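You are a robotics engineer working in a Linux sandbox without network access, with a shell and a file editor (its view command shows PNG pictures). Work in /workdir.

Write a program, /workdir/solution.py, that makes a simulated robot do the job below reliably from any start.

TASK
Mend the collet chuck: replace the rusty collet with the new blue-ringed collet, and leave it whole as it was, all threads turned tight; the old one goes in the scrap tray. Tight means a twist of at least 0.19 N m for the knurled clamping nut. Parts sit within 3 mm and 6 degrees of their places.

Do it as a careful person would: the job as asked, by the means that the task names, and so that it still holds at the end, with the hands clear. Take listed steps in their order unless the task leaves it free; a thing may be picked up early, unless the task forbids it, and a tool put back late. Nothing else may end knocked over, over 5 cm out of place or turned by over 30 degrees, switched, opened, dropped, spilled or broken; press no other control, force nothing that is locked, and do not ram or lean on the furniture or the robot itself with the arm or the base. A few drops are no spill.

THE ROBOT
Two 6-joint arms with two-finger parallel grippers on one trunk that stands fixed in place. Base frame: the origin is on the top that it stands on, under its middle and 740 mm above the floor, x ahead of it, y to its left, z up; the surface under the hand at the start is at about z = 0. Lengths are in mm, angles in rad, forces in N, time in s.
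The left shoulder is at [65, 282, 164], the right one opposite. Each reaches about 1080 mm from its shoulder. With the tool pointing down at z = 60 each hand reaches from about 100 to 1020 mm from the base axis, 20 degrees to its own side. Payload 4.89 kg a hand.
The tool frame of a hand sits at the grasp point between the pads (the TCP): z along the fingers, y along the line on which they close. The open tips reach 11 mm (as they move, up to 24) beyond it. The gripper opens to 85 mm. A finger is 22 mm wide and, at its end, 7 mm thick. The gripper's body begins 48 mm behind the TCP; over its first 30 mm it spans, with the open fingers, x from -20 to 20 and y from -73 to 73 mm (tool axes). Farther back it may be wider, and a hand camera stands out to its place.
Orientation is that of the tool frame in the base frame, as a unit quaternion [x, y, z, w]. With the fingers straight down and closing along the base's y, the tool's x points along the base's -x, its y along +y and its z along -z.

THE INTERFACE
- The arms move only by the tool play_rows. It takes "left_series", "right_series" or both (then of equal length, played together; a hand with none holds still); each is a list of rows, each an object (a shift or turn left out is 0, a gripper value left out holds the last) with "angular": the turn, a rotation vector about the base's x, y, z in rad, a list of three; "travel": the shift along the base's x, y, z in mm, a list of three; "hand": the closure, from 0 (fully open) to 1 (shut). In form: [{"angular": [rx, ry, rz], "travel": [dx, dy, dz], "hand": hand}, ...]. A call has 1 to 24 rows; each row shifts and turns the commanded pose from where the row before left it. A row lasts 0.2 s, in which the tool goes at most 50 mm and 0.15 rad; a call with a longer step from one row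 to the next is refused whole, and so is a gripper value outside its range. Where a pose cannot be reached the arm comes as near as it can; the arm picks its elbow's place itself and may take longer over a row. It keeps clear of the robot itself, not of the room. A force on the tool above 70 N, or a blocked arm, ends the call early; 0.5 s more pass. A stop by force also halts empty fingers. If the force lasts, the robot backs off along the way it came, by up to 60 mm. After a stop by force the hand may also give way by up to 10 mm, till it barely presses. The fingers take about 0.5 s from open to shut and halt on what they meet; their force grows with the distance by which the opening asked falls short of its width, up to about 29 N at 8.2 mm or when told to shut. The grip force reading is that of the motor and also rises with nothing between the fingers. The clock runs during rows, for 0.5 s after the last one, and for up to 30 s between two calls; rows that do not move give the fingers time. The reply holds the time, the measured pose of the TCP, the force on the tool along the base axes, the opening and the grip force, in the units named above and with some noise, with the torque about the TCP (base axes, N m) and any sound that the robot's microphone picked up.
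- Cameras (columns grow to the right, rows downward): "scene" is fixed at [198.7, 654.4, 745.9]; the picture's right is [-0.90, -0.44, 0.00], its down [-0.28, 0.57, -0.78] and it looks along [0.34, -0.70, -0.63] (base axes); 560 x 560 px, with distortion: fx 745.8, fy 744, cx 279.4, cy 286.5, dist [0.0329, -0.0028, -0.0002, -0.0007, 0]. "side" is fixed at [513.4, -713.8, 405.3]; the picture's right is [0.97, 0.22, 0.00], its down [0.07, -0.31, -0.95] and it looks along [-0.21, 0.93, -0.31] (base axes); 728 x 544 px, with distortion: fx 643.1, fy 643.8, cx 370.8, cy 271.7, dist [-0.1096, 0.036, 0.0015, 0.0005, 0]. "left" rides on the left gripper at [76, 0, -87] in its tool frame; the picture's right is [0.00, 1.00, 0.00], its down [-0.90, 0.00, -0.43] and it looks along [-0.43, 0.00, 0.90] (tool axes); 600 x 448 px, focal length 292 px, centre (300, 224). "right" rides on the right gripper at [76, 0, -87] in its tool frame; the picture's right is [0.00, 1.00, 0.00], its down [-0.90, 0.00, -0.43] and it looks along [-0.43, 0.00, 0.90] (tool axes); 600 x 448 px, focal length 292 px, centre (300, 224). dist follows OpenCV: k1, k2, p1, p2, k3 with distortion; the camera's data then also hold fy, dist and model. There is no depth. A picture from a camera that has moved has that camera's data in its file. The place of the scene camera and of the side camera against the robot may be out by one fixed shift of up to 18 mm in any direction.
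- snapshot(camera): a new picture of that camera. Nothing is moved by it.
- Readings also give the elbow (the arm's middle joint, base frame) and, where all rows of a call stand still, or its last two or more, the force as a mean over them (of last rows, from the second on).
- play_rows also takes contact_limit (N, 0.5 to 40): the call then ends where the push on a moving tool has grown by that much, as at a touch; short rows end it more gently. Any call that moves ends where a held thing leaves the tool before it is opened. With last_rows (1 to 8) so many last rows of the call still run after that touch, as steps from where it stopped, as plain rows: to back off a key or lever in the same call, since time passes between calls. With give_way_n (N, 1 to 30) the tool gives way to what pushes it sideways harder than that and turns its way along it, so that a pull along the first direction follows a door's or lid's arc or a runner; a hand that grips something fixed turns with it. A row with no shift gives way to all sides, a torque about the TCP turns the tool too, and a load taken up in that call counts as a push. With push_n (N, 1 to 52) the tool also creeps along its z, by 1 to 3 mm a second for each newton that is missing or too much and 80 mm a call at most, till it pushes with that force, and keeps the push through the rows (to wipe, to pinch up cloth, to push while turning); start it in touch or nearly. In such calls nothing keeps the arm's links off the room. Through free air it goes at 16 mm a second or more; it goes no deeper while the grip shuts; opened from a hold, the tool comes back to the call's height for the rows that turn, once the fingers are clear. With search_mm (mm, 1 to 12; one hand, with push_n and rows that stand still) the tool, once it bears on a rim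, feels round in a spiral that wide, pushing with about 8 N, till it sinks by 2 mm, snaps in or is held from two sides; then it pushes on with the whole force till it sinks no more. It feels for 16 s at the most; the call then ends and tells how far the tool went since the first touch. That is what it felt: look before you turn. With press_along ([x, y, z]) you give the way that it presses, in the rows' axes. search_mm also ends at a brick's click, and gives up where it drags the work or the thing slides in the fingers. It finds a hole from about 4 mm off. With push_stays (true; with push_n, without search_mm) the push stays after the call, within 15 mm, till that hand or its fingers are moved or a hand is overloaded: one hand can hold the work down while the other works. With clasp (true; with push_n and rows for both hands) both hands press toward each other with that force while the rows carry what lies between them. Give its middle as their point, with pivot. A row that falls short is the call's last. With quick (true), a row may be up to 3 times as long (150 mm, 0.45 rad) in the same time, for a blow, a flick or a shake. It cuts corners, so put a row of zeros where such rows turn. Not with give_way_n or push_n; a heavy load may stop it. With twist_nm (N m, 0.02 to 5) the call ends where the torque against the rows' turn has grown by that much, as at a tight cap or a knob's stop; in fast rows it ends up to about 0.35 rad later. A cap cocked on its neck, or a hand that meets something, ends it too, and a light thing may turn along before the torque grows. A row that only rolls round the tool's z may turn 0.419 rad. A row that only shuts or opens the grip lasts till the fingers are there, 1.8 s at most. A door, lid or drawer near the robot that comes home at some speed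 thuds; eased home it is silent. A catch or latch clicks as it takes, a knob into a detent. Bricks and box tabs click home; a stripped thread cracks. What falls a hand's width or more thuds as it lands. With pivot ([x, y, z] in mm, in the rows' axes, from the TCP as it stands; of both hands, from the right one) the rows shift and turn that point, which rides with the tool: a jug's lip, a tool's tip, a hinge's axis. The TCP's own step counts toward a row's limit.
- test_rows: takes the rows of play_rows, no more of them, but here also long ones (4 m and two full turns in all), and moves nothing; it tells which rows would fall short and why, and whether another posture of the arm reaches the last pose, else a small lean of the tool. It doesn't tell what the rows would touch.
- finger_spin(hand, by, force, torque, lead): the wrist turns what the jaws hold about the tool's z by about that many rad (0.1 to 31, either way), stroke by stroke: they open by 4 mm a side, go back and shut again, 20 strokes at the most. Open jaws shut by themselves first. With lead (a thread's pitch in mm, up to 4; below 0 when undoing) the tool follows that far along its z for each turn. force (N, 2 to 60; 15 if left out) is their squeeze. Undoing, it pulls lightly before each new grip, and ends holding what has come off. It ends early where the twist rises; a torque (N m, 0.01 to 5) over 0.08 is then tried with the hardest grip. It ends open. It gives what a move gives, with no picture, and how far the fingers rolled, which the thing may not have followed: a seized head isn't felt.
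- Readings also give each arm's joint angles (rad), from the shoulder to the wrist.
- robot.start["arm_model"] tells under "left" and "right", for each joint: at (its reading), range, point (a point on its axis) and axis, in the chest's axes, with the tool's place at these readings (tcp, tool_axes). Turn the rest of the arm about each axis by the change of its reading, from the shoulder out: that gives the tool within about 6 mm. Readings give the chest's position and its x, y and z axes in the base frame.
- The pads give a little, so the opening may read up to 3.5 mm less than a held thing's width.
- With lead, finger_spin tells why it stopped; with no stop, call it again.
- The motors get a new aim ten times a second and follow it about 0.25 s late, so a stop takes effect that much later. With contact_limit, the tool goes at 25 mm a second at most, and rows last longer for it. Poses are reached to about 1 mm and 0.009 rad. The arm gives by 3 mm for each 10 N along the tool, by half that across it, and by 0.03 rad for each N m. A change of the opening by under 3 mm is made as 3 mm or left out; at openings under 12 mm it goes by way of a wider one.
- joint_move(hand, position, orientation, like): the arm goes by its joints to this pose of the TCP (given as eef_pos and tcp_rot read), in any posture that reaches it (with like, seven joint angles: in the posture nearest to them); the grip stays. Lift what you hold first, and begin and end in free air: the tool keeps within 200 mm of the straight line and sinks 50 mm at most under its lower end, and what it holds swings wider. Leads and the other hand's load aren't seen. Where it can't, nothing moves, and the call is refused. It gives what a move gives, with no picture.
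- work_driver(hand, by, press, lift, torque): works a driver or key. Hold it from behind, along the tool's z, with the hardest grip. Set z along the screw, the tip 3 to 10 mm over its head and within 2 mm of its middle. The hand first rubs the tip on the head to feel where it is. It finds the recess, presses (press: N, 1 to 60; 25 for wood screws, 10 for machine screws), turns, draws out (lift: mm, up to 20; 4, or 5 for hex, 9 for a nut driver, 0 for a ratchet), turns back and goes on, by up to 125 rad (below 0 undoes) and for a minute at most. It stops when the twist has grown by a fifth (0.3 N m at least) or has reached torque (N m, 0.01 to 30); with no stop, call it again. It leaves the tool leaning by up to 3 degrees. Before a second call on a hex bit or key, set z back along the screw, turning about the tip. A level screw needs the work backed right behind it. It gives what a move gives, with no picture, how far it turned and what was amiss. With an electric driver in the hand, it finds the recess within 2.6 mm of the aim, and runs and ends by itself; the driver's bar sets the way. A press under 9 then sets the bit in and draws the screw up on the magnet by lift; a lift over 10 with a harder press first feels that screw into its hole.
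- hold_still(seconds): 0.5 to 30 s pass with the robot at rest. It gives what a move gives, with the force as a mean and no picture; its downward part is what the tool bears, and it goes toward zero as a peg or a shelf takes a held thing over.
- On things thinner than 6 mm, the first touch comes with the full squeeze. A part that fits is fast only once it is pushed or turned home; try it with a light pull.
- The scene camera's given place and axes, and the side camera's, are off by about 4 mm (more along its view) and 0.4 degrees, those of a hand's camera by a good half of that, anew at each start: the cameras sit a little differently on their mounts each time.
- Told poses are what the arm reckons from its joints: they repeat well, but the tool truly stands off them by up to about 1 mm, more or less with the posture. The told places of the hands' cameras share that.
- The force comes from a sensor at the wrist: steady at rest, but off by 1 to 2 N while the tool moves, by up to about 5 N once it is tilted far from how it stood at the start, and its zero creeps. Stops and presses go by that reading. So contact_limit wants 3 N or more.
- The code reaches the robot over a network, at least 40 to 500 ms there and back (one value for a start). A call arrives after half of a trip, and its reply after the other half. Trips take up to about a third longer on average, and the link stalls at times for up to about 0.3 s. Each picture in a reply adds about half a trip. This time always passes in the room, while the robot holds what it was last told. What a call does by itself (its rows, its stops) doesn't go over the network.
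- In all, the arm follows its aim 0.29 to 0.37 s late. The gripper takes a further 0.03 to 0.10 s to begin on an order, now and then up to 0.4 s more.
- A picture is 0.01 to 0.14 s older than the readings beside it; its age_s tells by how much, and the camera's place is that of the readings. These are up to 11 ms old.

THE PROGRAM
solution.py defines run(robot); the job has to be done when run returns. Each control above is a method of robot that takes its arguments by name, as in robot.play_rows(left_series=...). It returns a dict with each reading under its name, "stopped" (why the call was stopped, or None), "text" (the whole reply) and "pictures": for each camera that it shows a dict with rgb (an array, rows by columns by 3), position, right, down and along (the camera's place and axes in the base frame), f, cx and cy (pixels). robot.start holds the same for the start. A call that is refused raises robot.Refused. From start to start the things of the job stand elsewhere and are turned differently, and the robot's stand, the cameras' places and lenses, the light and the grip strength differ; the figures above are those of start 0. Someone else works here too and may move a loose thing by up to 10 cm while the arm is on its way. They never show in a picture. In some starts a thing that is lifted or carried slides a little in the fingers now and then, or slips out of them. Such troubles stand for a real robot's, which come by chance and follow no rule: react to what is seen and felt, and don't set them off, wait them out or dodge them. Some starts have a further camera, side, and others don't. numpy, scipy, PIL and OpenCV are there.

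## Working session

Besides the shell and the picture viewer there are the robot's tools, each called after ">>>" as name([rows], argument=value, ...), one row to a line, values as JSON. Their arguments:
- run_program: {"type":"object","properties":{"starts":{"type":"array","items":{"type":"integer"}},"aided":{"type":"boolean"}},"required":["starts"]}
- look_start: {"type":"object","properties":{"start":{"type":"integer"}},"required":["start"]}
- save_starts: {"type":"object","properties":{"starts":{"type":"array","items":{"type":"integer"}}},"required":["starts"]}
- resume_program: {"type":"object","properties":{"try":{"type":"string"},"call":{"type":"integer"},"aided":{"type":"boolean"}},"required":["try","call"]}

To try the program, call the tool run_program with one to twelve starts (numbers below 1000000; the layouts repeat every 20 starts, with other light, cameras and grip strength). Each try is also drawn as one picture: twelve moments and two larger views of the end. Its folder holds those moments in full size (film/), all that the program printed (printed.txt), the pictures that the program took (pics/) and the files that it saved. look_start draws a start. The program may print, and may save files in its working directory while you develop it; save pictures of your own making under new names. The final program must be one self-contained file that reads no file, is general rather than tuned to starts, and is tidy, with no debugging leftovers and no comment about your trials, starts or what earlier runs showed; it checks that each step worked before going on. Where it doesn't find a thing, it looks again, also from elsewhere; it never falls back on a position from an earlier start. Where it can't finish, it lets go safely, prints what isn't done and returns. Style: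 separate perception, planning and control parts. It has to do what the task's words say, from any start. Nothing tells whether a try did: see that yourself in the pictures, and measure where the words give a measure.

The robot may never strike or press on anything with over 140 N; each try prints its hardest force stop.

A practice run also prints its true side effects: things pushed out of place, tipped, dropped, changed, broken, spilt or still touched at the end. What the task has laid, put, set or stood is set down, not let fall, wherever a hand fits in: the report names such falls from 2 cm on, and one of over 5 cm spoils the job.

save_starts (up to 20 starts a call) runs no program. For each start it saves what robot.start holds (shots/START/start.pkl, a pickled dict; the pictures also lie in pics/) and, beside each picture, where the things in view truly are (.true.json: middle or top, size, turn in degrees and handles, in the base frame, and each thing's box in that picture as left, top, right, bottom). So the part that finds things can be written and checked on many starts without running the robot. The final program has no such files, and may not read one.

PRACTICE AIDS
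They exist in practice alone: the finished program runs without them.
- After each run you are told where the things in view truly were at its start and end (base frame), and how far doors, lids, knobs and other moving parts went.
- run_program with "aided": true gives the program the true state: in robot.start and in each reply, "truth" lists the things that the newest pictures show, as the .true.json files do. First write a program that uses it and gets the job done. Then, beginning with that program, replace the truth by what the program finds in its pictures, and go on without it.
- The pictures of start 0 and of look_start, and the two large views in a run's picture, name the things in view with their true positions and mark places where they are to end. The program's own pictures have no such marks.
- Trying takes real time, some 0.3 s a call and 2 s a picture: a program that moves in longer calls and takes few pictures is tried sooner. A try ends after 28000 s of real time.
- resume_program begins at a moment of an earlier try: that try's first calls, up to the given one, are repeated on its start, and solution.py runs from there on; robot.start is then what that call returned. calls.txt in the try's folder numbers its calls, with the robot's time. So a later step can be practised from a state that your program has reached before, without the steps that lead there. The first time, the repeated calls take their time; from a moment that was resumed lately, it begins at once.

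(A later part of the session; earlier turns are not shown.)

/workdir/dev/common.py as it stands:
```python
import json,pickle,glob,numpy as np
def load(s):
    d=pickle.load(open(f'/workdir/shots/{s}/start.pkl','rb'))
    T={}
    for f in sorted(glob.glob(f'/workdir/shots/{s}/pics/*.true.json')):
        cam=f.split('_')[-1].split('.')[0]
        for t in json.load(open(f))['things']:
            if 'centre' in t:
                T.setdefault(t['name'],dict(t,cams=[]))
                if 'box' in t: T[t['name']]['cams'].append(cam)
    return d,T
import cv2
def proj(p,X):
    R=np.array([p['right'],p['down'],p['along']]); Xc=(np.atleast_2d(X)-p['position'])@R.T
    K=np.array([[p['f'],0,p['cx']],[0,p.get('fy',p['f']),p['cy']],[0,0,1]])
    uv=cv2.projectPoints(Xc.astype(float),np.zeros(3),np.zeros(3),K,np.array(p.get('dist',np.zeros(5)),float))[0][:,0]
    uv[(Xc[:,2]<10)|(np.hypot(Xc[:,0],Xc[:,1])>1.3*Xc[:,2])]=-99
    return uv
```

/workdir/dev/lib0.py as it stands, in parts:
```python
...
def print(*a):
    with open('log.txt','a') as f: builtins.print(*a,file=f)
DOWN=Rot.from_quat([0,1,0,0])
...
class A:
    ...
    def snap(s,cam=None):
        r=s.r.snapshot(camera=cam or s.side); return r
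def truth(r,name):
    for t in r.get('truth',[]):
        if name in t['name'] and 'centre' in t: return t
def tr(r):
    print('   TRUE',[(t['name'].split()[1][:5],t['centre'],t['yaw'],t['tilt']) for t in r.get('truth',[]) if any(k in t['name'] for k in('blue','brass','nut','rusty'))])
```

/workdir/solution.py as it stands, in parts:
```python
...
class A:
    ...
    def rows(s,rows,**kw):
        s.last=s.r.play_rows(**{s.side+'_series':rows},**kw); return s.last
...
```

View /workdir/dev/a.jpg

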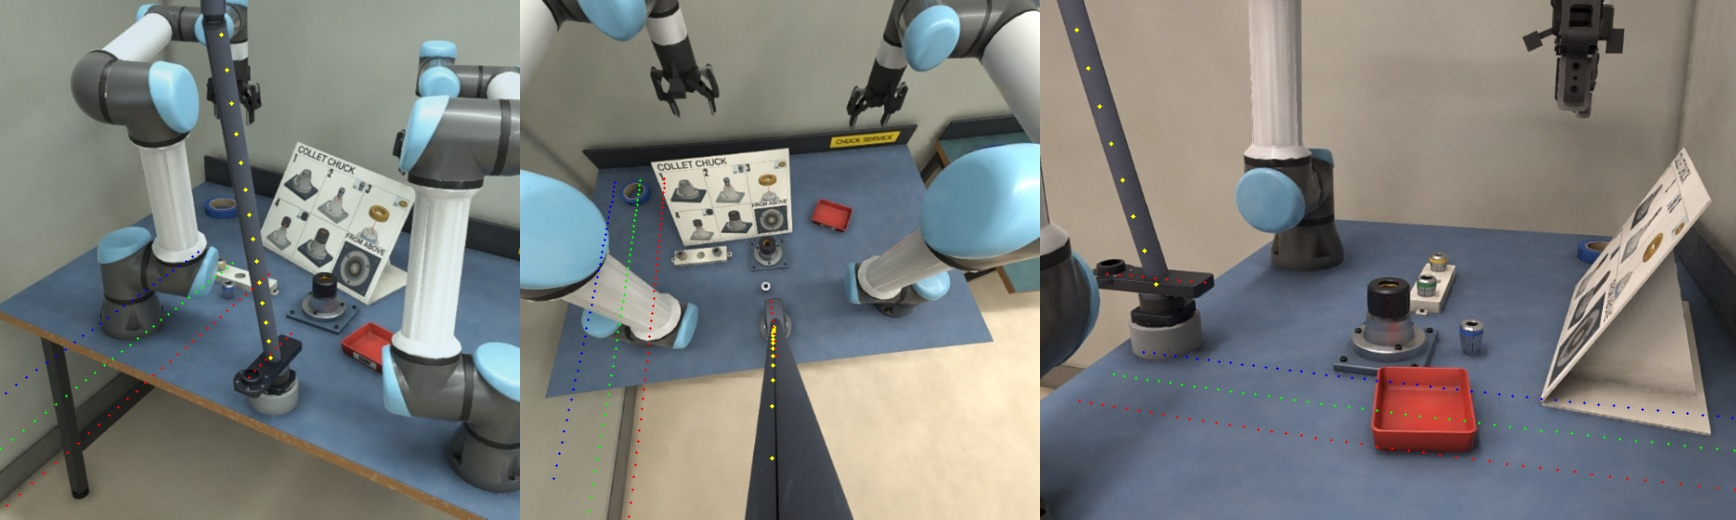

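```bash
cd /workdir; df -h . | tail -1; mkdir -p src; cat > src/kin.py <<'E'
# ======================================================================
# Planning: arm geometry
# ======================================================================

TOOL_DOWN = Rotation.from_quat([0, 1, 0, 0])
OPEN = 85.0
POST = [((0, 0, 0), (0, 0, 100), 48), ((-90, 0, 110), (55, 0, 110), 28),
        ((0, 0, 100), (-220, 0, 1100), 27)]


class Pose(NamedTuple):
    """A TCP pose: fingers down, leant by pitch about their closing line, turned by yaw."""
    at: np.ndarray
    yaw: float = 0.0
    pitch: float = 0.0

    @property
    def rotation(self):
        return Rotation.from_euler('ZY', [self.yaw, self.pitch]) * TOOL_DOWN

    def shifted(self, by):
        return self._replace(at=self.at + np.asarray(by, float))

    def at_height(self, z):
        return self._replace(at=point(self.at, z))


def tip_reach(width):
    """How far the finger tips stand beyond the TCP at an opening."""
    return math.sqrt(57.15 ** 2 - (width / 2 - 5) ** 2) - 32.1


def segment_gaps(a, b):
    """Gaps between all pairs of two lists of capsules (start, end, radius)."""
    a0, a1, ra = (np.array(v, float) for v in zip(*a))
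    b0, b1, rb = (np.array(v, float) for v in zip(*b))
    along_a = a0[:, None] + np.linspace(0, 1, 15)[None, :, None] * (a1 - a0)[:, None]
    rel, run = along_a[:, :, None] - b0, b1 - b0
    share = np.clip((rel * run).sum(-1) / ((run * run).sum(-1) + 1e-9), 0, 1)
    return np.linalg.norm(rel - share[..., None] * run, axis=-1).min(1) - ra[:, None] - rb


class ArmShape:
    """Where the links of one arm stand, elbow up, for a pose of its tool."""

    def __init__(self, model, chest):
        joints = np.array(model['point']) + chest
        across = np.array(model['axis'][1])
        self.base = joints[0]
        self.sign = 1.0 if self.base[1] > chest[1] else -1.0

        def span(a, b):
            return np.linalg.norm(np.cross(joints[b] - joints[a], across))

        self.upper, self.fore, self.wrist = span(1, 3), span(3, 4), span(4, 6) / math.sqrt(2)
        self.offset = abs((joints[5] - self.base) @ across)
        self.tool = np.linalg.norm(model['tcp'] + chest - joints[6]) + self.wrist

    def heading(self, xy):
        """The direction in which the arm points with its wrist over xy."""
        dx, dy = xy[0] - self.base[0], xy[1] - self.base[1]
        return math.atan2(dy, dx) + self.sign * math.asin(min(1.0, self.offset / math.hypot(dx, dy)))

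    def roll(self, pose):
        """The last joint's turn away from the middle of its range."""
        return wrap(pose.yaw - self.heading(pose.at))

    def links(self, pose):
        """The arm as capsules from its foot to its fingers, or None out of reach."""
        x, y, z = pose.rotation.as_matrix().T
        head = pose.at - self.tool * z
        heading = self.heading(head)
        ahead = np.array([math.cos(heading), math.sin(heading), 0])
        inward = self.sign * np.cross(ahead, UP)
        neck = np.cross(z, self.sign * inward)
        if np.linalg.norm(neck) < 0.35:
            return None
        knuckle = head - self.wrist * unit(-neck)
        out, up = (knuckle - self.base) @ ahead, knuckle[2] - self.base[2]
        reach = math.hypot(out, up)
        if out < 40 or not 170 < reach < self.upper + self.fore - 12:
            return None
        lift = math.atan2(up, out) + math.acos(
            (self.upper ** 2 + reach ** 2 - self.fore ** 2) / (2 * self.upper * reach))
        elbow = self.base + self.upper * (math.cos(lift) * ahead + math.sin(lift) * UP)
        wrist = knuckle - self.offset * inward
        side = self.offset * inward
        return [(point(self.base, 0), self.base, 72),
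                (self.base, self.base + 1.2 * side, 66),
                (self.base + side, elbow + side, 56),
                (elbow, elbow + 1.2 * side, 66),
                (elbow, wrist, 46),
                (wrist - 0.2 * side, knuckle, 46),
                (knuckle + 0.25 * (knuckle - head), head, 46),
                (head - 25 * z, pose.at - 85 * z, 44),
                (pose.at - 88 * z - 55 * x, pose.at - 88 * z + 76 * x, 24),
                (pose.at - 52 * z - 52 * y, pose.at - 52 * z + 52 * y, 24),
                (pose.at - 38 * y, pose.at + 38 * y, 20)]

    def room(self, pose, other=()):
        """The least gap between the arm and the rest of the robot; below zero if it can't be."""
        links = self.links(pose)
        if links is None:
            return -1000.0
        return min(segment_gaps(links[6:], links[:3]).min(), segment_gaps(links[8:], links[4:5]).min(),
                   segment_gaps(links[1:], POST + list(other)).min())

    def between(self, start, end, share):
        """A pose on the way from start to end, on an arc round the arm's foot."""
        def polar(pose):
            d = pose.at - self.base
            return np.array([math.atan2(d[1], d[0]), math.hypot(d[0], d[1]), pose.at[2],
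                             self.roll(pose), pose.pitch])

        angle, radius, z, roll, pitch = polar(start) + share * (polar(end) - polar(start))
        at = point(self.base[:2] + radius * np.array([math.cos(angle), math.sin(angle)]), z)
        return Pose(at, self.heading(at) + roll, pitch)


E
cat > src/head.py <<'E'
import itertools
import math
from typing import NamedTuple

import cv2
import numpy as np
from scipy import ndimage
from scipy.optimize import least_squares
from scipy.spatial.transform import Rotation

UP = np.array([0.0, 0.0, 1.0])


def unit(v):
    return v / (np.linalg.norm(v, axis=-1, keepdims=True) + 1e-12)


def point(xy, z):
    return np.array([xy[0], xy[1], z], float)


def wrap(angle):
    return (angle + math.pi) % (2 * math.pi) - math.pi


E
cat src/head.py src/kin.py > dev/k.py; python3 - <<'E'
import sys; sys.path.insert(0,'dev')
from common import *; from k import *
d,T=load(0)
S={s:ArmShape(d['arm_model'][s],np.array(d['chest position'])) for s in('left','right')}
for s in S:
    a=S[s]; print(a.upper,a.fore,a.wrist,a.offset,a.tool)
    L=a.links(Pose(np.array(d[s+'_eef_pos']))); print(L[4],L[6])
print(S['left'].links(Pose(np.array([379.8,150.6,259.8]),0,-0.454))[4], 'elbow true [-71.9, 484.0, 562.9]')
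def parks(a):
    for ang in np.radians([-75,-55,-35,-15,5,25,45]):
        for r in (270,340,430):
            for z in (340,480):
                at=point(a.base[:2]+r*np.array([math.cos(ang),a.sign*math.sin(ang)]),z)
                p=Pose(at,a.heading(at)); L=a.links(p)
                if L and a.room(p)>10 and max(max(abs(l[0][1]),abs(l[1][1]))+l[2] for l in L)<700: yield p,L
P={s:list(parks(S[s])) for s in S}; print(len(P['left']))
for p in ([98,235,57],[188,355,57],[136,20,57],[136,147,57],[249,-386,60],[448,-353,60],[232,-218,57],[264,285,57],[200,-250,60],[170,0,100]):
    for s,o in(('left','right'),('right','left')):
        best=max(((min(S[s].room(Pose(point(p,z),yaw),L) for z in (p[2],160)),yaw,q.at.round().tolist()) for q,L in P[o] for yaw in (-1.6,-.8,0,.8,1.6,3.1)))
        print(p,s,np.round(best[0]),best[1:])
E
```

```text
/dev/vda        252G  1.5G   80G   2% /
424.9804165957585 392.0205693700681 99.95255731218185 133.97499999999997 241.95259252344508
(array([ 73.04345108, 420.42441633, 588.67999334]), array([464.24325366, 433.15353107, 566.75259252]), 46) (array([443.62539224, 298.43674844, 566.75259252]), array([568.5       , 302.5       , 566.75259252]), 46)
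425.0644104067854 391.9788656510961 99.97172064881049 134.00618 241.97203754986532
(array([  68.42618541, -418.3977297 ,  588.87786428]), array([ 452.72131478, -345.32259058,  613.87203755]), 46) (array([ 403.13513289, -218.34419319,  613.87203755]), array([ 525.9       , -195.        ,  613.87203755]), 46)
(array([-68.84102243, 490.38516394, 562.71609061]), array([257.28501964, 312.22424514, 437.89374282]), 46) elbow true [-71.9, 484.0, 562.9]
38
[98, 235, 57] left -1000.0 (3.1, [488.0, -457.0, 480.0])
[98, 235, 57] right 19.0 (1.6, [307.0, 68.0, 480.0])
[188, 355, 57] left -1000.0 (3.1, [488.0, -457.0, 480.0])
[188, 355, 57] right 5.0 (1.6, [412.0, 173.0, 480.0])
[136, 20, 57] left 5.0 (0.8, [488.0, -457.0, 480.0])
[136, 20, 57] right 5.0 (0.8, [488.0, 457.0, 480.0])
[136, 147, 57] left 60.0 (3.1, [488.0, -457.0, 480.0])
[136, 147, 57] right 54.0 (3.1, [255.0, 141.0, 480.0])
[249, -386, 60] left 24.0 (3.1, [475.0, -309.0, 480.0])
[249, -386, 60] right -1000.0 (3.1, [488.0, 457.0, 480.0])
[448, -353, 60] left 108.0 (3.1, [450.0, -602.0, 480.0])
[448, -353, 60] right 142.0 (-0.8, [488.0, 457.0, 480.0])
[232, -218, 57] left 67.0 (3.1, [412.0, -173.0, 480.0])
[232, -218, 57] right 47.0 (3.1, [488.0, 457.0, 480.0])
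[264, 285, 57] left 34.0 (3.1, [488.0, -457.0, 480.0])
[264, 285, 57] right 62.0 (-1.6, [475.0, 309.0, 480.0])
[200, -250, 60] left 55.0 (-0.8, [412.0, -173.0, 480.0])
[200, -250, 60] right -1000.0 (3.1, [488.0, 457.0, 480.0])
[170, 0, 100] left 46.0 (3.1, [488.0, -457.0, 480.0])
[170, 0, 100] right 46.0 (3.1, [488.0, 457.0, 480.0])
```

```bash
cd /workdir; cat > dev/aided.py <<'E'
import pickle, builtins
def log(*a):
    with open('log.txt','a') as f: builtins.print(*a,file=f)
META=[]; TRUE={}
KEY={'blue':'new','brass':'ring','nut':'nut','rusty':'old','tray':'tray','leaflet':'leaf','green':'green','yellow':'yellow'}
def note(r):
    out={}
    for t in r.get('truth',[]):
        for k,v in KEY.items():
            if k in t['name'] and 'centre' in t: TRUE[v]=t; out[v]=t
    return out
def C(n): return np.array(TRUE[n]['centre'])
class Arm:
    def __init__(s,robot,side):
        s.robot,s.side,s.reply=robot,side,robot.start
        s.shape=ArmShape(robot.start['arm_model'][side],np.array(robot.start['chest position']))
    def read(s,k): return s.reply[f'{s.side}_{k}']
    @property
    def rotation(s): return Rotation.from_quat(s.read('tcp_rot'))
    @property
    def pose(s):
        yaw,pitch,_=(s.rotation*TOOL_DOWN.inv()).as_euler('ZYX')
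        return Pose(np.array(s.read('eef_pos')),yaw,pitch)
    def show(s,tag):
        ex=[x[:110] for x in s.reply['text'].split('\n') if not x.startswith(('left_','right_','chest','t:','left joints','right joints'))]
        log(s.side[0],tag,s.reply['t'],s.read('eef_pos'),round(s.pose.yaw,2),'F',s.read('contact_force'),'w',s.read('gripper_width'),ex or '')
    def play(s,rows,tag='',**kw):
        for i in range(0,len(rows),24):
            s.reply=s.robot.play_rows(**{s.side+'_series':rows[i:i+24]},**kw)
            if s.reply['stopped']: break
        s.show(tag); return s.reply['stopped']
    def move(s,goal,width=None,step=30):
        st=s.pose
        n=max(2,math.ceil(1.5*max(np.linalg.norm(goal.at-st.at)/step,(abs(s.shape.roll(goal)-s.shape.roll(st))+abs(s.shape.heading(goal.at)-s.shape.heading(st.at))+abs(goal.pitch-st.pitch))/0.135)))
        at,R=st.at,s.rotation; rows=[]
        for k in np.arange(1,n+1)/n:
            p=s.shape.between(st,goal,k*k*(3-2*k))
            rows.append(dict(travel=(p.at-at).tolist(),angular=(p.rotation*R.inv()).as_rotvec().tolist())); at,R=p.at,p.rotation
        if width is not None: rows[0]['hand']=1-width/85
        return s.play(rows+[{}],'mv')
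    def grip(s,w): s.play([dict(hand=1-w/85)],'grip')
    def lower(s,d,lim=4,step=2):
        n=math.ceil(d/step); return s.play([dict(travel=[0,0,-d/n])]*n,'lower',contact_limit=lim)
    def look(s,tag):
        r=s.robot.snapshot(camera=s.side); t=note(r)
        META.append(dict(tag=tag,side=s.side,truth=t,known=dict(TRUE),at=s.pose.at,quat=s.read('tcp_rot'),w=s.read('gripper_width')))
        pickle.dump(META,open('meta.pkl','wb'))
        log('  LOOK',tag,{k:(v['centre'],v['tilt']) for k,v in t.items() if k in('new','old','ring','nut','tray')})
def parks(a):
    for ang in np.radians([-75,-55,-35,-15,5,25,45]):
        for r in (270,340,430):
            for z in (340,480):
                at=point(a.base[:2]+r*np.array([math.cos(ang),a.sign*math.sin(ang)]),z)
                p=Pose(at,a.heading(at)); L=a.links(p)
                if L and a.room(p)>10 and max(max(abs(l[0][1]),abs(l[1][1]))+l[2] for l in L)<700: yield p,L
class Lost(Exception): pass
def run(robot):
    note(robot.start)
    A={s:Arm(robot,s) for s in('left','right')}
    other={'left':A['right'],'right':A['left']}
    P={s:list(parks(A[s].shape)) for s in A}
    def path(a,ps): return [a.shape.between(p,q,k) for p,q in zip(ps,ps[1:]) for k in(.25,.5,.75,1)]
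    def go(a,*ps,**kw):
        o=other[a.side]; w=path(a,[a.pose]+list(ps))
        sc=lambda L:min(a.shape.room(p,L) for p in w)
        free=min(25,sc([]))
        if sc(o.shape.links(o.pose))<free:
            mine=a.shape.links(a.pose)
            b=max(P[o.side],key=lambda q:min(free,sc(q[1]),min(o.shape.room(p,mine) for p in path(o,[o.pose,q[0]])))-0.001*np.linalg.norm(q[0].at-o.pose.at))
            log('park',free,sc(b[1])); 
            if sc(b[1])>sc(o.shape.links(o.pose)): o.move(b[0])
        for p in ps:
            if a.move(p,**kw): raise Lost(a)
    def travel(a,p,z=165,**kw):
        go(a,a.pose.at_height(max(z,a.pose.at[2])),p.at_height(max(z,p.at[2])),p,**kw)
    def obst(skip):
        O=[(C(k)[:2],r) for k,r in(('new',17),('green',17),('yellow',17),('nut',29),('ring',21),('tray',85)) if k in TRUE and k not in skip]
        O+=[(c[:2],85)]+[(c[:2]+[20,y],30) for y in range(160,360,20)]
        y=np.radians(TRUE['leaf']['yaw']); u=np.array([np.cos(y),np.sin(y)]); v=np.array([-u[1],u[0]])
        return O+[(C('leaf')[:2]+u*t-v*90,10) for t in range(-210,211,20)]
    def clear(xy,skip=()): return min(np.linalg.norm(xy-o)-r for o,r in obst(skip))
    def best(arms,at,skip):
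        def sc(a,yaw):
            d=np.array([-np.sin(yaw),np.cos(yaw)])*38
            return min(30,a.shape.room(Pose(at,yaw))+10,*(clear(at[:2]+k*d,skip)-10 for k in(-1,1) if skip))-2*abs(wrap(yaw))
        return max(((a,a.shape.heading(at)+r) for a in arms for r in np.linspace(-2.8,2.8,15)),key=lambda t:sc(*t))
    for a in A.values():
        a.move(a.pose.at_height(max(a.pose.at[2],340)))
    for a in A.values():
        a.move(Pose(np.array([380,a.shape.sign*200.,340]),0,0.4))
    for a in A.values(): a.look('survey')
    for a in A.values():
        a.move(Pose(np.array([330,a.shape.sign*130.,340]),0,0)); a.look('survey2')
    c=C('nut'); 
    W,_=best(A.values(),point(C('tray'),60),())
    def spot():
        return max((c[:2]+[x,y] for x in range(-200,200,20) for y in range(-240,240,20)),key=lambda p:min(65,clear(p),W.shape.room(Pose(point(p,30)))+30)-0.02*np.linalg.norm(p-c[:2])-100*(p[0]<60))
    def fetch(a,n,z,w):
        for i in range(3):
            p=C(n); a,yaw=best([a] if a else A.values(),point(p,z),(n,))
            travel(a,Pose(point(p,z+50),yaw),width=85); a.look('over_'+n)
            if np.linalg.norm(C(n)-p)<5: break
        go(a,Pose(point(C(n),z),yaw),width=w,step=15); a.grip(0); a.look('held0_'+n); go(a,a.pose.at_height(165)); return a
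    try:
        for yaw in (1.6,-1.4,0):
            travel(W,Pose(point(c,150),W.shape.heading(c)+yaw if yaw else 0)); W.look('chuck')
        go(W,Pose(point(c,96)),step=15)
        for i in range(5):
            W.reply=robot.finger_spin(hand=W.side,by=-31,lead=-1.5,force=30); W.show('spin')
            if W.reply['stopped']: break
        go(W,W.pose.at_height(150),step=12)
        p=spot(); travel(W,Pose(point(p,60)),150); W.look('held_nut'); W.lower(45); W.grip(85); go(W,W.pose.at_height(150))
        travel(W,Pose(point(c,145)),145); W.look('chuck_ring'); go(W,Pose(point(c,112.5)),width=60,step=10); W.grip(0)
        p=spot(); travel(W,Pose(point(p,45)),140); W.look('held_ring'); W.lower(30,3,1.5); W.grip(60); go(W,W.pose.at_height(140))
        travel(W,Pose(point(c,140)),140); W.look('chuck_old'); go(W,Pose(point(c,103)),width=55,step=10); W.grip(0); go(W,W.pose.at_height(160),step=12)
        _,yaw=best([W],point(C('tray'),60),())
        travel(W,Pose(point(C('tray'),200),yaw)); W.look('over_tray')
        travel(W,Pose(point(C('tray'),85),yaw)); W.look('held_old'); W.lower(40,3); W.grip(55); go(W,W.pose.at_height(160)); W.look('tray_done')
        N=fetch(None,'new',55,65)
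        travel(N,Pose(point(c,155))); N.look('held_new'); N.lower(65,5,3); N.grip(60); go(N,N.pose.at_height(140)); N.look('chuck_new')
        fetch(W,'ring',24.5,65)
        travel(W,Pose(point(c,135)),140); W.look('held_ring'); W.lower(30,3,1.5); W.grip(60); go(W,W.pose.at_height(145)); W.look('chuck_ring')
        fetch(W,'nut',30,85)
        travel(W,Pose(point(c,145)),150); W.look('held_nut'); W.lower(50,5,3)
        for i in range(5):
            W.reply=robot.finger_spin(hand=W.side,by=31,lead=1.5,force=30,torque=0.4); W.show('spin')
            if W.reply['stopped']: break
        go(W,W.pose.at_height(150),width=85); W.look('chuck')
    except Lost as e:
        a=e.args[0]; log('LOST'); a.look('lost'); a.move(a.pose.at_height(200),width=85); a.look('lost')
E
cat src/head.py src/kin.py dev/aided.py > solution.py
```

```text
(no output)
```

>>> run_program(starts=[1,4,6], aided=true)

```text
start 1: the program ran to its end; ended at 513 s after 120 calls; force stops 0; side effects: none; picture: runs/008_start1/film.png
truly, at the start (base frame, mm): new blue-ringed collet middle [136.0, 147.0, 22.0], turned -158.0 degrees; brass thrust ring middle [320.0, 50.0, 94.0], turned -90.0 degrees; knurled clamping nut middle [320.0, 50.0, 85.0], turned -90.0 degrees; rusty collet middle [320.0, 50.0, 69.0], turned -90.0 degrees; scrap tray top [291.0, -218.0, 4.0], turned -118.0 degrees; leaflet middle [642.0, 39.0, 133.0], turned -86.0 degrees; scrap tray middle [291.0, -218.0, 15.0], turned -118.0 degrees; new yellow-ringed collet middle [340.0, 364.0, 27.0], turned -90.0 degrees; new green-ringed collet middle [340.0, 236.0, 27.0], turned -90.0 degrees; masking tape middle [660.0, 570.0, 13.0], turned -72.0 degrees
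truly, at the end (base frame, mm): new blue-ringed collet middle [320.0, 50.0, 69.0], turned -158.0 degrees; brass thrust ring middle [320.0, 49.0, 94.0], turned -100.0 degrees; knurled clamping nut middle [320.0, 50.0, 85.0], turned -166.0 degrees; rusty collet middle [291.0, -219.0, 26.0], turned -97.0 degrees; scrap tray top [291.0, -218.0, 4.0], turned -118.0 degrees; new green-ringed collet middle [340.0, 236.0, 27.0], turned -90.0 degrees; scrap tray middle [291.0, -218.0, 15.0], turned -118.0 degrees; leaflet middle [642.0, 39.0, 133.0], turned -86.0 degrees; new yellow-ringed collet middle [340.0, 364.0, 27.0], turned -90.0 degrees

start 4: the program ran to its end; ended at 673 s after 125 calls; force stops 0; side effects: none; picture: runs/008_start4/film.png
truly, at the start (base frame, mm): new blue-ringed collet middle [98.0, 235.0, 22.0], turned -154.0 degrees; brass thrust ring middle [220.0, 100.0, 94.0], turned -90.0 degrees; knurled clamping nut middle [220.0, 100.0, 85.0], turned -90.0 degrees; rusty collet middle [220.0, 100.0, 69.0], turned -90.0 degrees; scrap tray top [204.0, -133.0, 4.0], turned -61.0 degrees; leaflet middle [497.0, 158.0, 133.0], turned -82.0 degrees; new yellow-ringed collet middle [240.0, 414.0, 27.0], turned -90.0 degrees; scrap tray middle [204.0, -133.0, 15.0], turned -61.0 degrees; new green-ringed collet middle [240.0, 286.0, 27.0], turned -90.0 degrees; masking tape middle [560.0, 620.0, 13.0], turned -72.0 degrees
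truly, at the end (base frame, mm): new blue-ringed collet middle [98.0, 235.0, 22.0], turned -154.0 degrees; brass thrust ring middle [221.0, 100.0, 94.0], turned -90.0 degrees; knurled clamping nut middle [220.0, 100.0, 85.0], turned -162.0 degrees; rusty collet middle [220.0, 100.0, 69.0], turned -90.0 degrees; scrap tray top [204.0, -140.0, 4.0], turned -61.0 degrees; new green-ringed collet middle [240.0, 286.0, 27.0], turned -90.0 degrees; scrap tray middle [204.0, -140.0, 15.0], turned -61.0 degrees; leaflet middle [497.0, 158.0, 133.0], turned -82.0 degrees; new yellow-ringed collet middle [240.0, 414.0, 27.0], turned -90.0 degrees

start 6: the program ran to its end; ended at 520 s after 132 calls; force stops 0; side effects: none; picture: runs/008_start6/film.png
truly, at the start (base frame, mm): new blue-ringed collet middle [344.0, -167.0, 22.0], turned 119.0 degrees; brass thrust ring middle [220.0, -100.0, 94.0], turned -90.0 degrees; knurled clamping nut middle [220.0, -100.0, 85.0], turned -90.0 degrees; rusty collet middle [220.0, -100.0, 69.0], turned -90.0 degrees; scrap tray top [249.0, -386.0, 4.0], turned -98.0 degrees; leaflet middle [535.0, -118.0, 133.0], turned -103.0 degrees; scrap tray middle [249.0, -386.0, 15.0], turned -98.0 degrees; new green-ringed collet middle [240.0, 86.0, 27.0], turned -90.0 degrees
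truly, at the end (base frame, mm): new blue-ringed collet middle [220.0, -100.0, 69.0], turned 121.0 degrees; brass thrust ring middle [220.0, -100.0, 94.0], turned -93.0 degrees; knurled clamping nut middle [220.0, -100.0, 85.0], turned -110.0 degrees; rusty collet middle [249.0, -386.0, 26.0], turned -89.0 degrees; scrap tray top [249.0, -386.0, 4.0], turned -98.0 degrees; new green-ringed collet middle [240.0, 86.0, 27.0], turned -90.0 degrees; leaflet middle [535.0, -118.0, 133.0], turned -103.0 degrees; scrap tray middle [249.0, -386.0, 15.0], turned -98.0 degrees; new yellow-ringed collet middle [240.0, 214.0, 27.0], turned -90.0 degrees
```

```bash
cd /workdir; for d in runs/00[89]* runs/010*; do echo $d; grep -i "lost\|park\|stop\|sound\|short" $d/log.txt | grep -v "changed by as" | cut -c1-200; done
```

```text
runs/008_start1
park 25 36.633249919435315
r spin 219.2 [319.3, 50.8, 108.8] -2.8 F [-0.8, -0.4, -3.8] w 58.0 ['fingers rolled: -6.283', 'strokes: 3', 'stopped: it has come off its thread and is still held']
park 25 54.58818034181637
r spin 511.0 [319.4, 50.4, 97.0] 0.68 F [-0.3, -0.3, -0.8] w 71.6 ['fingers rolled: 7.819', 'strokes: 5', 'stopped: the twist at the wrist rose to the torque asked for']
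runs/008_start4
park 25 27.061327968953705
park 25 53.96755269670621
park 25 7.021743734511887
park 25 -10.011962505600799
park 25 -5.763462307753571
park 25 -8.144449473849498
park 25 79.37114594890261
l spin 671.0 [220.4, 100.4, 96.1] -2.27 F [-0.8, -1.2, 0.0] w 72.8 ['head pan, tilt: [0.171, 1.127]', 'fingers rolled: 5.341', 'strokes: 4', 'stopped: the twist at the wrist rose to the torque asked f
runs/008_start6
park 25 84.36850211401583
l spin 223.3 [219.9, -99.7, 108.6] 1.6 F [0.6, 0.0, -3.1] w 58.0 ['fingers rolled: -6.283', 'strokes: 3', 'stopped: it has come off its thread and is still held']
park 25 13.558051037486138
park 25 22.689689407175308
park 25 12.275514938136268
park 25 66.07803158723775
park 25 14.877133265256617
park 25 21.51611699198753
park 25 21.543632218969137
park 25 133.20175548095625
park 25 36.9330730720291
park 25 64.39511695205229
park 25 3.3553137145663356
park 25 47.06140868627017
park 25 7.906801408892704
park 25 5.89108354115389
l spin 516.3 [219.9, -100.0, 96.2] -2.54 F [0.2, 0.3, -0.3] w 72.7 ['fingers rolled: 5.515', 'strokes: 4', 'stopped: the twist at the wrist rose to the torque asked for']
park 25 59.261094886871035
runs/010*grep: runs/010*/log.txt: No such file or directory
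```

```bash
cd /workdir; grep -n -B3 -A12 -m1 spin runs/008_start4/log.txt | sed "s/'head pan[^']*',*//" | cut -c1-230;  grep spin runs/008_start[16]/log.txt | cut -c10-150
```

```text
21-l mv 51.0 [219.7, 99.5, 150.5] -0.01 F [-0.4, 0.1, 0.4] w 85.1 []
22-  LOOK chuck {'new': ([98.0, 235.0, 22.0], 0), 'ring': ([220.0, 100.0, 94.0], 0), 'nut': ([220.0, 100.0, 85.0], 0), 'old': ([220.0, 100.0, 69.0], 0), 'tray': ([204.0, -133.0, 15.0], 0)}
23-l mv 53.9 [219.6, 100.2, 96.0] 0.0 F [-0.6, 0.1, 0.1] w 85.1 []
24:l spin 119.9 [220.4, 99.7, 100.0] 1.92 F [-0.4, -0.6, -0.1] w 72.4 [ 'fingers rolled: -14.486', 'strokes: 6']
25-l spin 194.7 [219.9, 101.2, 103.6] 1.92 F [-0.5, -0.3, 0.5] w 72.4 [ 'fingers rolled: -15.708', 'strokes: 6']
26-l spin 258.2 [220.0, 100.5, 105.7] 1.91 F [-0.4, -0.6, 0.6] w 72.8 [ 'fingers rolled: -12.566', 'strokes: 5']
27-l spin 320.8 [220.7, 100.4, 108.3] 1.91 F [-0.9, -0.5, 0.2] w 72.4 [ 'fingers rolled: -12.566', 'strokes: 5']
28-l spin 383.6 [220.8, 100.6, 110.5] 1.91 F [-0.9, -0.5, -0.4] w 72.8 [ 'fingers rolled: -12.566', 'strokes: 5']
29-l mv 385.8 [220.6, 100.6, 150.2] 1.91 F [-0.7, -0.7, -0.3] w 72.8 []
30-park 25 27.061327968953705
31-r mv 388.9 [254.9, -141.4, 339.9] 0.55 F [-0.1, 0.1, 0.0] w 85.1 []
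32-l mv 390.4 [220.7, 100.6, 150.1] 1.91 F [-0.5, -0.4, -0.4] w 72.8 []
33-l mv 396.0 [319.7, -20.6, 150.1] 0.0 F [-0.6, -0.7, 0.0] w 72.8 []
34-l mv 398.1 [320.0, -19.8, 60.4] -0.0 F [-0.6, -0.5, -0.2] w 72.8 []
35-  LOOK held_nut {'new': ([98.0, 235.0, 22.0], 0), 'ring': ([220.0, 100.0, 94.0], 0), 'nut': ([220.0, 100.0, 91.0], 0), 'old': ([220.0, 100.0, 69.0], 0), 'tray': ([204.0, -133.0, 15.0], 0)}
36-l lower 404.6 [320.2, -20.2, 15.9] -0.0 F [-0.8, -1.0, 1.0] w 72.8 [ 'stopped in row 23 (left hand): the force on the tool changed by as much as was asked; the commanded pose now l']
start1/log.txt:r spin 121.7 [319.5, 50.2, 101.0] -2.79 F [-0.1, -0.4, 0.0] w 72.4 ['fingers rolled: -16.057', 'strokes: 6']
start1/log.txt:r spin 186.5 [319.0, 50.0, 104.0] -2.8 F [-0.2, -0.1, -0.1] w 72.4 ['fingers rolled: -12.566', 'strokes: 5']
start1/log.txt:r spin 219.2 [319.3, 50.8, 108.8] -2.8 F [-0.8, -0.4, -3.8] w 58.0 ['fingers rolled: -6.283', 'strokes: 3', 'stopped: it has c
start1/log.txt:r spin 462.4 [319.6, 50.1, 98.9] -1.75 F [-0.7, 0.2, -0.1] w 72.4 ['fingers rolled: 17.453', 'strokes: 7']
start1/log.txt:r spin 511.0 [319.4, 50.4, 97.0] 0.68 F [-0.3, -0.3, -0.8] w 71.6 ['fingers rolled: 7.819', 'strokes: 5', 'stopped: the twist 
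start6/log.txt:l spin 126.7 [219.4, -99.9, 99.7] 1.6 F [0.6, 0.0, 0.0] w 72.7 ['fingers rolled: -14.137', 'strokes: 6']
start6/log.txt:l spin 191.5 [219.7, -99.2, 103.9] 1.6 F [0.4, 0.3, -0.2] w 72.7 ['fingers rolled: -12.566', 'strokes: 5']
start6/log.txt:l spin 223.3 [219.9, -99.7, 108.6] 1.6 F [0.6, 0.0, -3.1] w 58.0 ['fingers rolled: -6.283', 'strokes: 3', 'stopped: it has com
start6/log.txt:l spin 479.5 [219.8, -99.8, 97.4] 2.63 F [0.3, 0.3, 0.3] w 72.4 ['fingers rolled: 19.373', 'strokes: 7']
start6/log.txt:l spin 516.3 [219.9, -100.0, 96.2] -2.54 F [0.2, 0.3, -0.3] w 72.7 ['fingers rolled: 5.515', 'strokes: 4', 'stopped: the twist
```

```bash
cd /workdir; grep spin runs/008_start4/calls.txt | head -3; cat dev/lib0.py > solution.py; sed -i "s/'left joints',/'left joints','head',/" solution.py; cat >> solution.py <<'E'
def run(robot):
    L=A(robot,'left')
    L.rows([{}]); L.show('s'); L.grip(1)
    L.go(L.p+[0,0,8],contact_limit=12,step=1,still=2); tr(L.snap())
    L.go(L.p+[0,0,-12],contact_limit=5,step=1,still=2); tr(L.snap())
    def roll(a,dz,n=None,**kw):
        n=n or int(np.ceil(abs(a)/0.4)); L.rows([dict(angular=[0,0,a/n],travel=[0,0,dz/n])]*n,**kw); L.show('roll')
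    for i in range(4):
        L.last=robot.finger_spin(hand='left',by=31,lead=1.5,force=30,torque=0.3); L.show('spin')
        if L.last['stopped']: break
    tr(L.snap())
    roll(1.5-L.last['left_joint angles'][-1],0); L.grip(1)
    for i in range(14):
        L.rows([dict(angular=[0,0,-0.025])]*2+[{}]*3); L.show('tw')
    for i in range(8):
        L.rows([dict(angular=[0,0,0.025])]*2+[{}]*3); L.show('back')
    tr(L.snap())
E
```

```text
26 119.9 s finger_spin
27 194.7 s finger_spin
28 258.2 s finger_spin
```

>>> resume_program(try="008_start4", call=27, aided=true)

```text
start 4: the program ran to its end; ended at 357 s after 34 calls; force stops 0; side effects: collet nut is still touched; picture: runs/009_start4/film.png
truly, at the start (base frame, mm): new blue-ringed collet middle [98.0, 235.0, 22.0], turned -154.0 degrees; brass thrust ring middle [220.0, 100.0, 94.0], turned -90.0 degrees; knurled clamping nut middle [220.0, 100.0, 85.0], turned -90.0 degrees; rusty collet middle [220.0, 100.0, 69.0], turned -90.0 degrees; scrap tray top [204.0, -133.0, 4.0], turned -61.0 degrees; leaflet middle [497.0, 158.0, 133.0], turned -82.0 degrees; new yellow-ringed collet middle [240.0, 414.0, 27.0], turned -90.0 degrees; scrap tray middle [204.0, -133.0, 15.0], turned -61.0 degrees; new green-ringed collet middle [240.0, 286.0, 27.0], turned -90.0 degrees; masking tape middle [560.0, 620.0, 13.0], turned -72.0 degrees
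truly, at the end (base frame, mm): new blue-ringed collet middle [98.0, 235.0, 22.0], turned -154.0 degrees; brass thrust ring middle [220.0, 100.0, 94.0], turned -90.0 degrees; knurled clamping nut middle [220.0, 100.0, 85.0], turned -142.0 degrees; rusty collet middle [220.0, 100.0, 69.0], turned -90.0 degrees; scrap tray top [204.0, -133.0, 4.0], turned -61.0 degrees; new green-ringed collet middle [240.0, 286.0, 27.0], turned -90.0 degrees; scrap tray middle [204.0, -133.0, 15.0], turned -61.0 degrees; leaflet middle [497.0, 158.0, 133.0], turned -82.0 degrees; new yellow-ringed collet middle [240.0, 414.0, 27.0], turned -90.0 degrees
```

```bash
cd /workdir; sed 's/ t [0-9.]*//; s/(.blue-[^)]*),//' runs/009_start4/log.txt | cut -c1-170
```

```text
s [219.8, 101.2, 103.8] [ 1.922  0.003 -0.007] F [-0.5, -0.1, 0.6] T [0.03, -0.09, 0.0] w 72.4 0.1 j6 2.646 
grip [219.7, 101.2, 103.9] [ 1.922  0.003 -0.007] F [-0.4, -0.6, 0.1] T [0.11, -0.07, 0.0] w 58.0 32.2 j6 2.646 
go[219.7 101.2 111.9] [220.6, 100.7, 111.4] [ 1.922  0.003 -0.007] F [-0.4, -0.5, -2.8] T [0.08, -0.04, 0.0] w 58.0 32.4 j6 2.646 
   TRUE [ ('thrus', [220.0, 100.0, 94.0], -90.0, 0), ('clamp', [221.0, 100.0, 99.0], -159.0, 0), ('colle', [220.0, 100.0, 69.0], -90.0, 0)]
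go[220.6 100.7  99.4] [219.9, 101.0, 104.2] [ 1.922  0.003 -0.007] F [0.2, 0.0, -2.7] T [0.05, 0.1, 0.06] w 58.0 31.5 j6 2.646 stopped in row 9 (left hand): the force on 
   TRUE [ ('thrus', [220.0, 100.0, 94.0], -90.0, 0), ('clamp', [220.0, 100.0, 91.0], -159.0, 0), ('colle', [220.0, 100.0, 69.0], -90.0, 0)]
spin [220.9, 99.7, 99.0] [ 2.973  0.004 -0.004] F [-1.0, -0.6, 0.5] T [0.12, -0.14, 0.01] w 72.4 0.0 j6 -2.583 
    TEXT ['fingers rolled: 20.944', 'strokes: 7']
spin [220.4, 99.7, 98.1] [-0.249 -0.015  0.006] F [-0.5, -0.7, -0.1] T [0.12, -0.08, 0.0] w 72.4 0.1 j6 0.485 the twist at the wrist rose to the torque asked for
    TEXT ['fingers rolled: 3.979', 'strokes: 4']
   TRUE [ ('thrus', [220.0, 100.0, 94.0], -90.0, 0), ('clamp', [220.0, 100.0, 85.0], -154.0, 0), ('colle', [220.0, 100.0, 69.0], -90.0, 0)]
roll [220.3, 99.9, 97.9] [ 0.769 -0.016  0.008] F [-1.1, -0.7, 0.0] T [0.1, -0.16, 0.03] w 72.4 0.0 j6 1.503 
grip [220.4, 99.7, 98.1] [ 0.764 -0.016  0.007] F [1.2, -2.8, 0.0] T [0.29, -0.01, -0.03] w 57.6 31.5 j6 1.499 
tw [220.4, 99.7, 98.1] [ 0.73  -0.015  0.007] F [-2.1, 0.4, 2.6] T [-0.06, -0.26, 0.36] w 57.6 31.6 j6 1.464 
tw [220.4, 99.7, 98.1] [ 0.679 -0.015  0.007] F [-1.5, -1.2, 0.0] T [0.19, -0.04, 0.3] w 57.6 31.6 j6 1.415 
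tw [220.2, 99.6, 98.2] [ 0.635 -0.016  0.005] F [-2.6, -1.4, 0.8] T [0.04, -0.14, 0.43] w 57.6 31.9 j6 1.37 
tw [220.5, 99.8, 98.2] [ 0.572 -0.018  0.005] F [-0.7, -0.6, 0.5] T [0.06, -0.17, 0.24] w 57.2 30.2 j6 1.307 
tw [220.5, 99.8, 98.3] [ 0.538 -0.018  0.005] F [-0.4, -0.2, 0.4] T [0.08, -0.13, 0.58] w 56.8 30.0 j6 1.272 
tw [220.5, 99.9, 98.3] [ 0.495 -0.017  0.004] F [-0.2, -0.7, -0.1] T [0.17, -0.12, 0.9] w 57.2 30.8 j6 1.232 
tw [220.7, 99.9, 98.2] [ 0.439 -0.017  0.002] F [0.9, -2.5, 0.0] T [0.26, -0.05, 0.78] w 57.6 32.1 j6 1.175 
tw [220.7, 99.9, 98.2] [ 0.388 -0.021  0.002] F [1.6, 0.1, 0.4] T [0.06, -0.21, 0.69] w 58.0 32.0 j6 1.124 
tw [220.7, 99.8, 98.1] [ 0.337 -0.015  0.006] F [0.0, -1.8, 0.3] T [0.1, -0.11, 0.62] w 58.0 31.9 j6 1.072 
tw [220.7, 99.8, 98.2] [ 0.281 -0.017  0.006] F [-0.4, -1.0, 0.3] T [0.12, -0.15, 0.54] w 58.0 31.5 j6 1.018 
tw [220.7, 99.8, 98.2] [ 0.226 -0.019  0.004] F [-1.0, 0.1, 1.5] T [0.02, -0.12, 0.25] w 57.6 31.3 j6 0.962 
tw [220.6, 99.8, 98.3] [ 0.17  -0.018  0.004] F [-0.4, -1.0, 0.0] T [0.09, -0.08, 0.23] w 57.2 29.9 j6 0.906 
tw [220.8, 99.8, 98.4] [ 0.138 -0.018  0.003] F [-0.3, -1.8, -0.3] T [0.22, -0.18, 0.63] w 56.8 29.1 j6 0.873 
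tw [220.9, 99.8, 98.3] [ 0.1   -0.02   0.003] F [-0.1, -1.1, -0.4] T [0.09, -0.14, 0.87] w 57.2 30.4 j6 0.834 
back [220.6, 99.8, 98.3] [ 0.11  -0.022  0.003] F [2.0, 0.1, -0.3] T [0.12, -0.17, -0.14] w 57.2 30.5 j6 0.846 
back [220.4, 99.8, 98.4] [ 0.154 -0.014  0.003] F [-1.6, -1.0, 0.0] T [0.09, -0.08, -0.3] w 56.8 29.5 j6 0.887 
back [220.4, 99.8, 98.4] [ 0.204 -0.014  0.003] F [-0.7, -0.5, 0.1] T [0.1, -0.18, -0.34] w 56.8 29.0 j6 0.937 
back [220.4, 99.8, 98.4] [ 0.261 -0.015  0.004] F [-0.6, -0.7, -0.1] T [0.12, -0.2, -0.32] w 56.8 29.4 j6 0.993 
back [220.4, 99.8, 98.4] [ 0.311 -0.015  0.004] F [-0.7, -0.2, 0.8] T [0.11, -0.06, -0.17] w 56.8 29.0 j6 1.045 
back [220.4, 99.8, 98.4] [ 0.36  -0.015  0.003] F [-0.1, -0.8, 0.0] T [0.1, -0.19, -0.25] w 56.8 29.2 j6 1.093 
back [220.4, 99.8, 98.4] [ 0.411 -0.015  0.003] F [0.0, -1.2, 0.1] T [0.3, -0.11, -0.2] w 56.8 28.6 j6 1.145 
back [220.4, 99.8, 98.4] [ 0.46  -0.015  0.003] F [-1.9, 1.2, 1.6] T [-0.2, -0.28, -0.16] w 56.8 30.0 j6 1.196 
   TRUE [ ('thrus', [220.0, 100.0, 94.0], -90.0, 0), ('clamp', [220.0, 100.0, 85.0], -142.0, 0), ('colle', [220.0, 100.0, 69.0], -90.0, 0)]
```

```bash
cd /workdir; cat dev/lib0.py > solution.py; cat >> solution.py <<'E'
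def run(robot):
    L=A(robot,'left')
    def st(tag):
        r=L.last; t=truth(L.snap(),'nut')
        print(tag,round(np.degrees((L.R*DOWN.inv()).as_euler('ZYX')[0]),1),'nut',t['yaw'],'Tz',r['left_torque'][2],'w',r['left_gripper_width'],r['left_contact_force'],(r['stopped'] or '')[:60],r.get('sound',''))
    L.rows([{}]*3); st('s')
    for i in range(7):
        L.rows([dict(angular=[0,0,0.02 if i<3 else 0.08])]*3+[{}]*2); st('loosen')
    L.rows([dict(angular=[0,0,-0.1])]*7+[{}]*2); st('t')
    for i in range(11):
        L.rows([dict(angular=[0,0,-0.025])]*3+[{}]*2); st('tight')
    print(L.last['text'][-300:])
E
```

```text
(no output)
```

>>> resume_program(try="002_start0", call=14, aided=true)

```text
start 0: the program ran to its end; ended at 58 s after 40 calls; force stops 0; side effects: collet nut is still touched; picture: runs/010_start0/film.png
truly, at the start (base frame, mm): new blue-ringed collet middle [432.0, 78.0, 22.0], turned -166.0 degrees; brass thrust ring middle [320.0, 50.0, 94.0], turned -90.0 degrees; knurled clamping nut middle [320.0, 50.0, 85.0], turned -90.0 degrees; rusty collet middle [320.0, 50.0, 69.0], turned -90.0 degrees; scrap tray top [397.0, -104.0, 4.0], turned -79.0 degrees; leaflet middle [655.0, 150.0, 133.0], turned -99.0 degrees; new yellow-ringed collet middle [340.0, 364.0, 27.0], turned -90.0 degrees; new green-ringed collet middle [340.0, 236.0, 27.0], turned -90.0 degrees; scrap tray middle [397.0, -104.0, 15.0], turned -79.0 degrees; masking tape middle [660.0, 570.0, 13.0], turned -72.0 degrees
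truly, at the end (base frame, mm): new blue-ringed collet middle [432.0, 78.0, 22.0], turned -166.0 degrees; brass thrust ring middle [320.0, 50.0, 94.0], turned -90.0 degrees; knurled clamping nut middle [320.0, 50.0, 85.0], turned -90.0 degrees; rusty collet middle [320.0, 50.0, 69.0], turned -90.0 degrees; scrap tray top [397.0, -104.0, 4.0], turned -79.0 degrees; scrap tray middle [397.0, -104.0, 15.0], turned -79.0 degrees; new green-ringed collet middle [340.0, 236.0, 27.0], turned -90.0 degrees; new yellow-ringed collet middle [340.0, 364.0, 27.0], turned -90.0 degrees; leaflet middle [655.0, 150.0, 133.0], turned -99.0 degrees
```

```bash
cd /workdir; head -20 runs/010_start0/log.txt | cut -c1-170
```

```text
s 0.0 nut -90.0 Tz 0.18 w 57.9 [-1.0, 1.6, 2.3]  
loosen 3.0 nut -87.0 Tz -0.33 w 57.9 [0.4, -0.8, -0.2]  
loosen 6.4 nut -84.0 Tz -0.3 w 57.9 [0.1, 0.8, 0.1]  
loosen 9.8 nut -80.0 Tz -0.28 w 57.9 [0.0, -0.3, -0.3]  
loosen 24.0 nut -66.0 Tz -0.06 w 57.9 [-0.3, 0.8, 0.4]  
loosen 37.7 nut -53.0 Tz 0.0 w 57.9 [-0.1, 0.5, 0.2]  
loosen 51.6 nut -39.0 Tz -0.01 w 57.9 [-0.1, 0.0, -0.1]  
loosen 65.4 nut -25.0 Tz -0.02 w 57.9 [-0.7, 0.0, 0.2]  
t 25.3 nut -65.0 Tz 0.1 w 57.9 [0.1, 0.8, 0.1]  
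tight 21.2 nut -69.0 Tz 0.14 w 57.9 [-0.4, 0.3, 0.1]  
tight 17.2 nut -73.0 Tz 0.15 w 57.9 [-0.3, -0.3, 0.3]  
tight 12.7 nut -77.0 Tz 0.2 w 57.9 [0.0, -0.4, -0.1]  
tight 8.4 nut -82.0 Tz 0.33 w 57.9 [-0.9, 1.0, 1.5]  
tight 4.2 nut -86.0 Tz 0.23 w 57.9 [-1.1, 0.4, 0.6]  
tight 0.0 nut -90.0 Tz 0.38 w 57.9 [-1.0, 1.0, 2.2]  
tight -4.0 nut -90.0 Tz 0.36 w 57.9 [0.0, 0.0, 0.3]  
tight -8.7 nut -90.0 Tz 0.17 w 57.3 [-0.1, 0.0, 0.2]  
tight -12.1 nut -90.0 Tz 0.74 w 57.0 [0.4, -0.4, 0.1]  
tight -16.6 nut -90.0 Tz 0.64 w 57.6 [-0.3, -0.2, -0.5]  
tight -21.0 nut -90.0 Tz 0.54 w 57.9 [0.1, -0.4, -0.3]  
```

```bash
cd /workdir; python3 - <<'E'
s=open('dev/aided.py').read()
s=s.replace("""        for i in range(5):
            W.reply=robot.finger_spin(hand=W.side,by=-31,lead=-1.5,force=30); W.show('spin')
            if W.reply['stopped']: break
""","""        todo=27
        for i in range(10):
            W.reply=robot.finger_spin(hand=W.side,by=-max(todo,2.5),lead=-1.5,force=30); W.show('spin')
            todo+=float(W.reply['fingers rolled'])
            if W.reply['stopped']: break
            if todo<0.5:
                W.grip(0)
                if not W.play([dict(travel=[0,0,1.5])]*5,'pull',contact_limit=10): break
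                W.grip(72)
""").replace("'left joints',","'left joints','head',")
s=s.replace("if sc(o.shape.links(o.pose))<free:","if sc(o.shape.links(o.pose))<free-10:").replace("min(free,sc(q[1]),","min(60,sc(q[1]),")
open('dev/aided.py','w').write(s)
E
cat src/head.py src/kin.py dev/aided.py > solution.py
```

```text
(no output)
```

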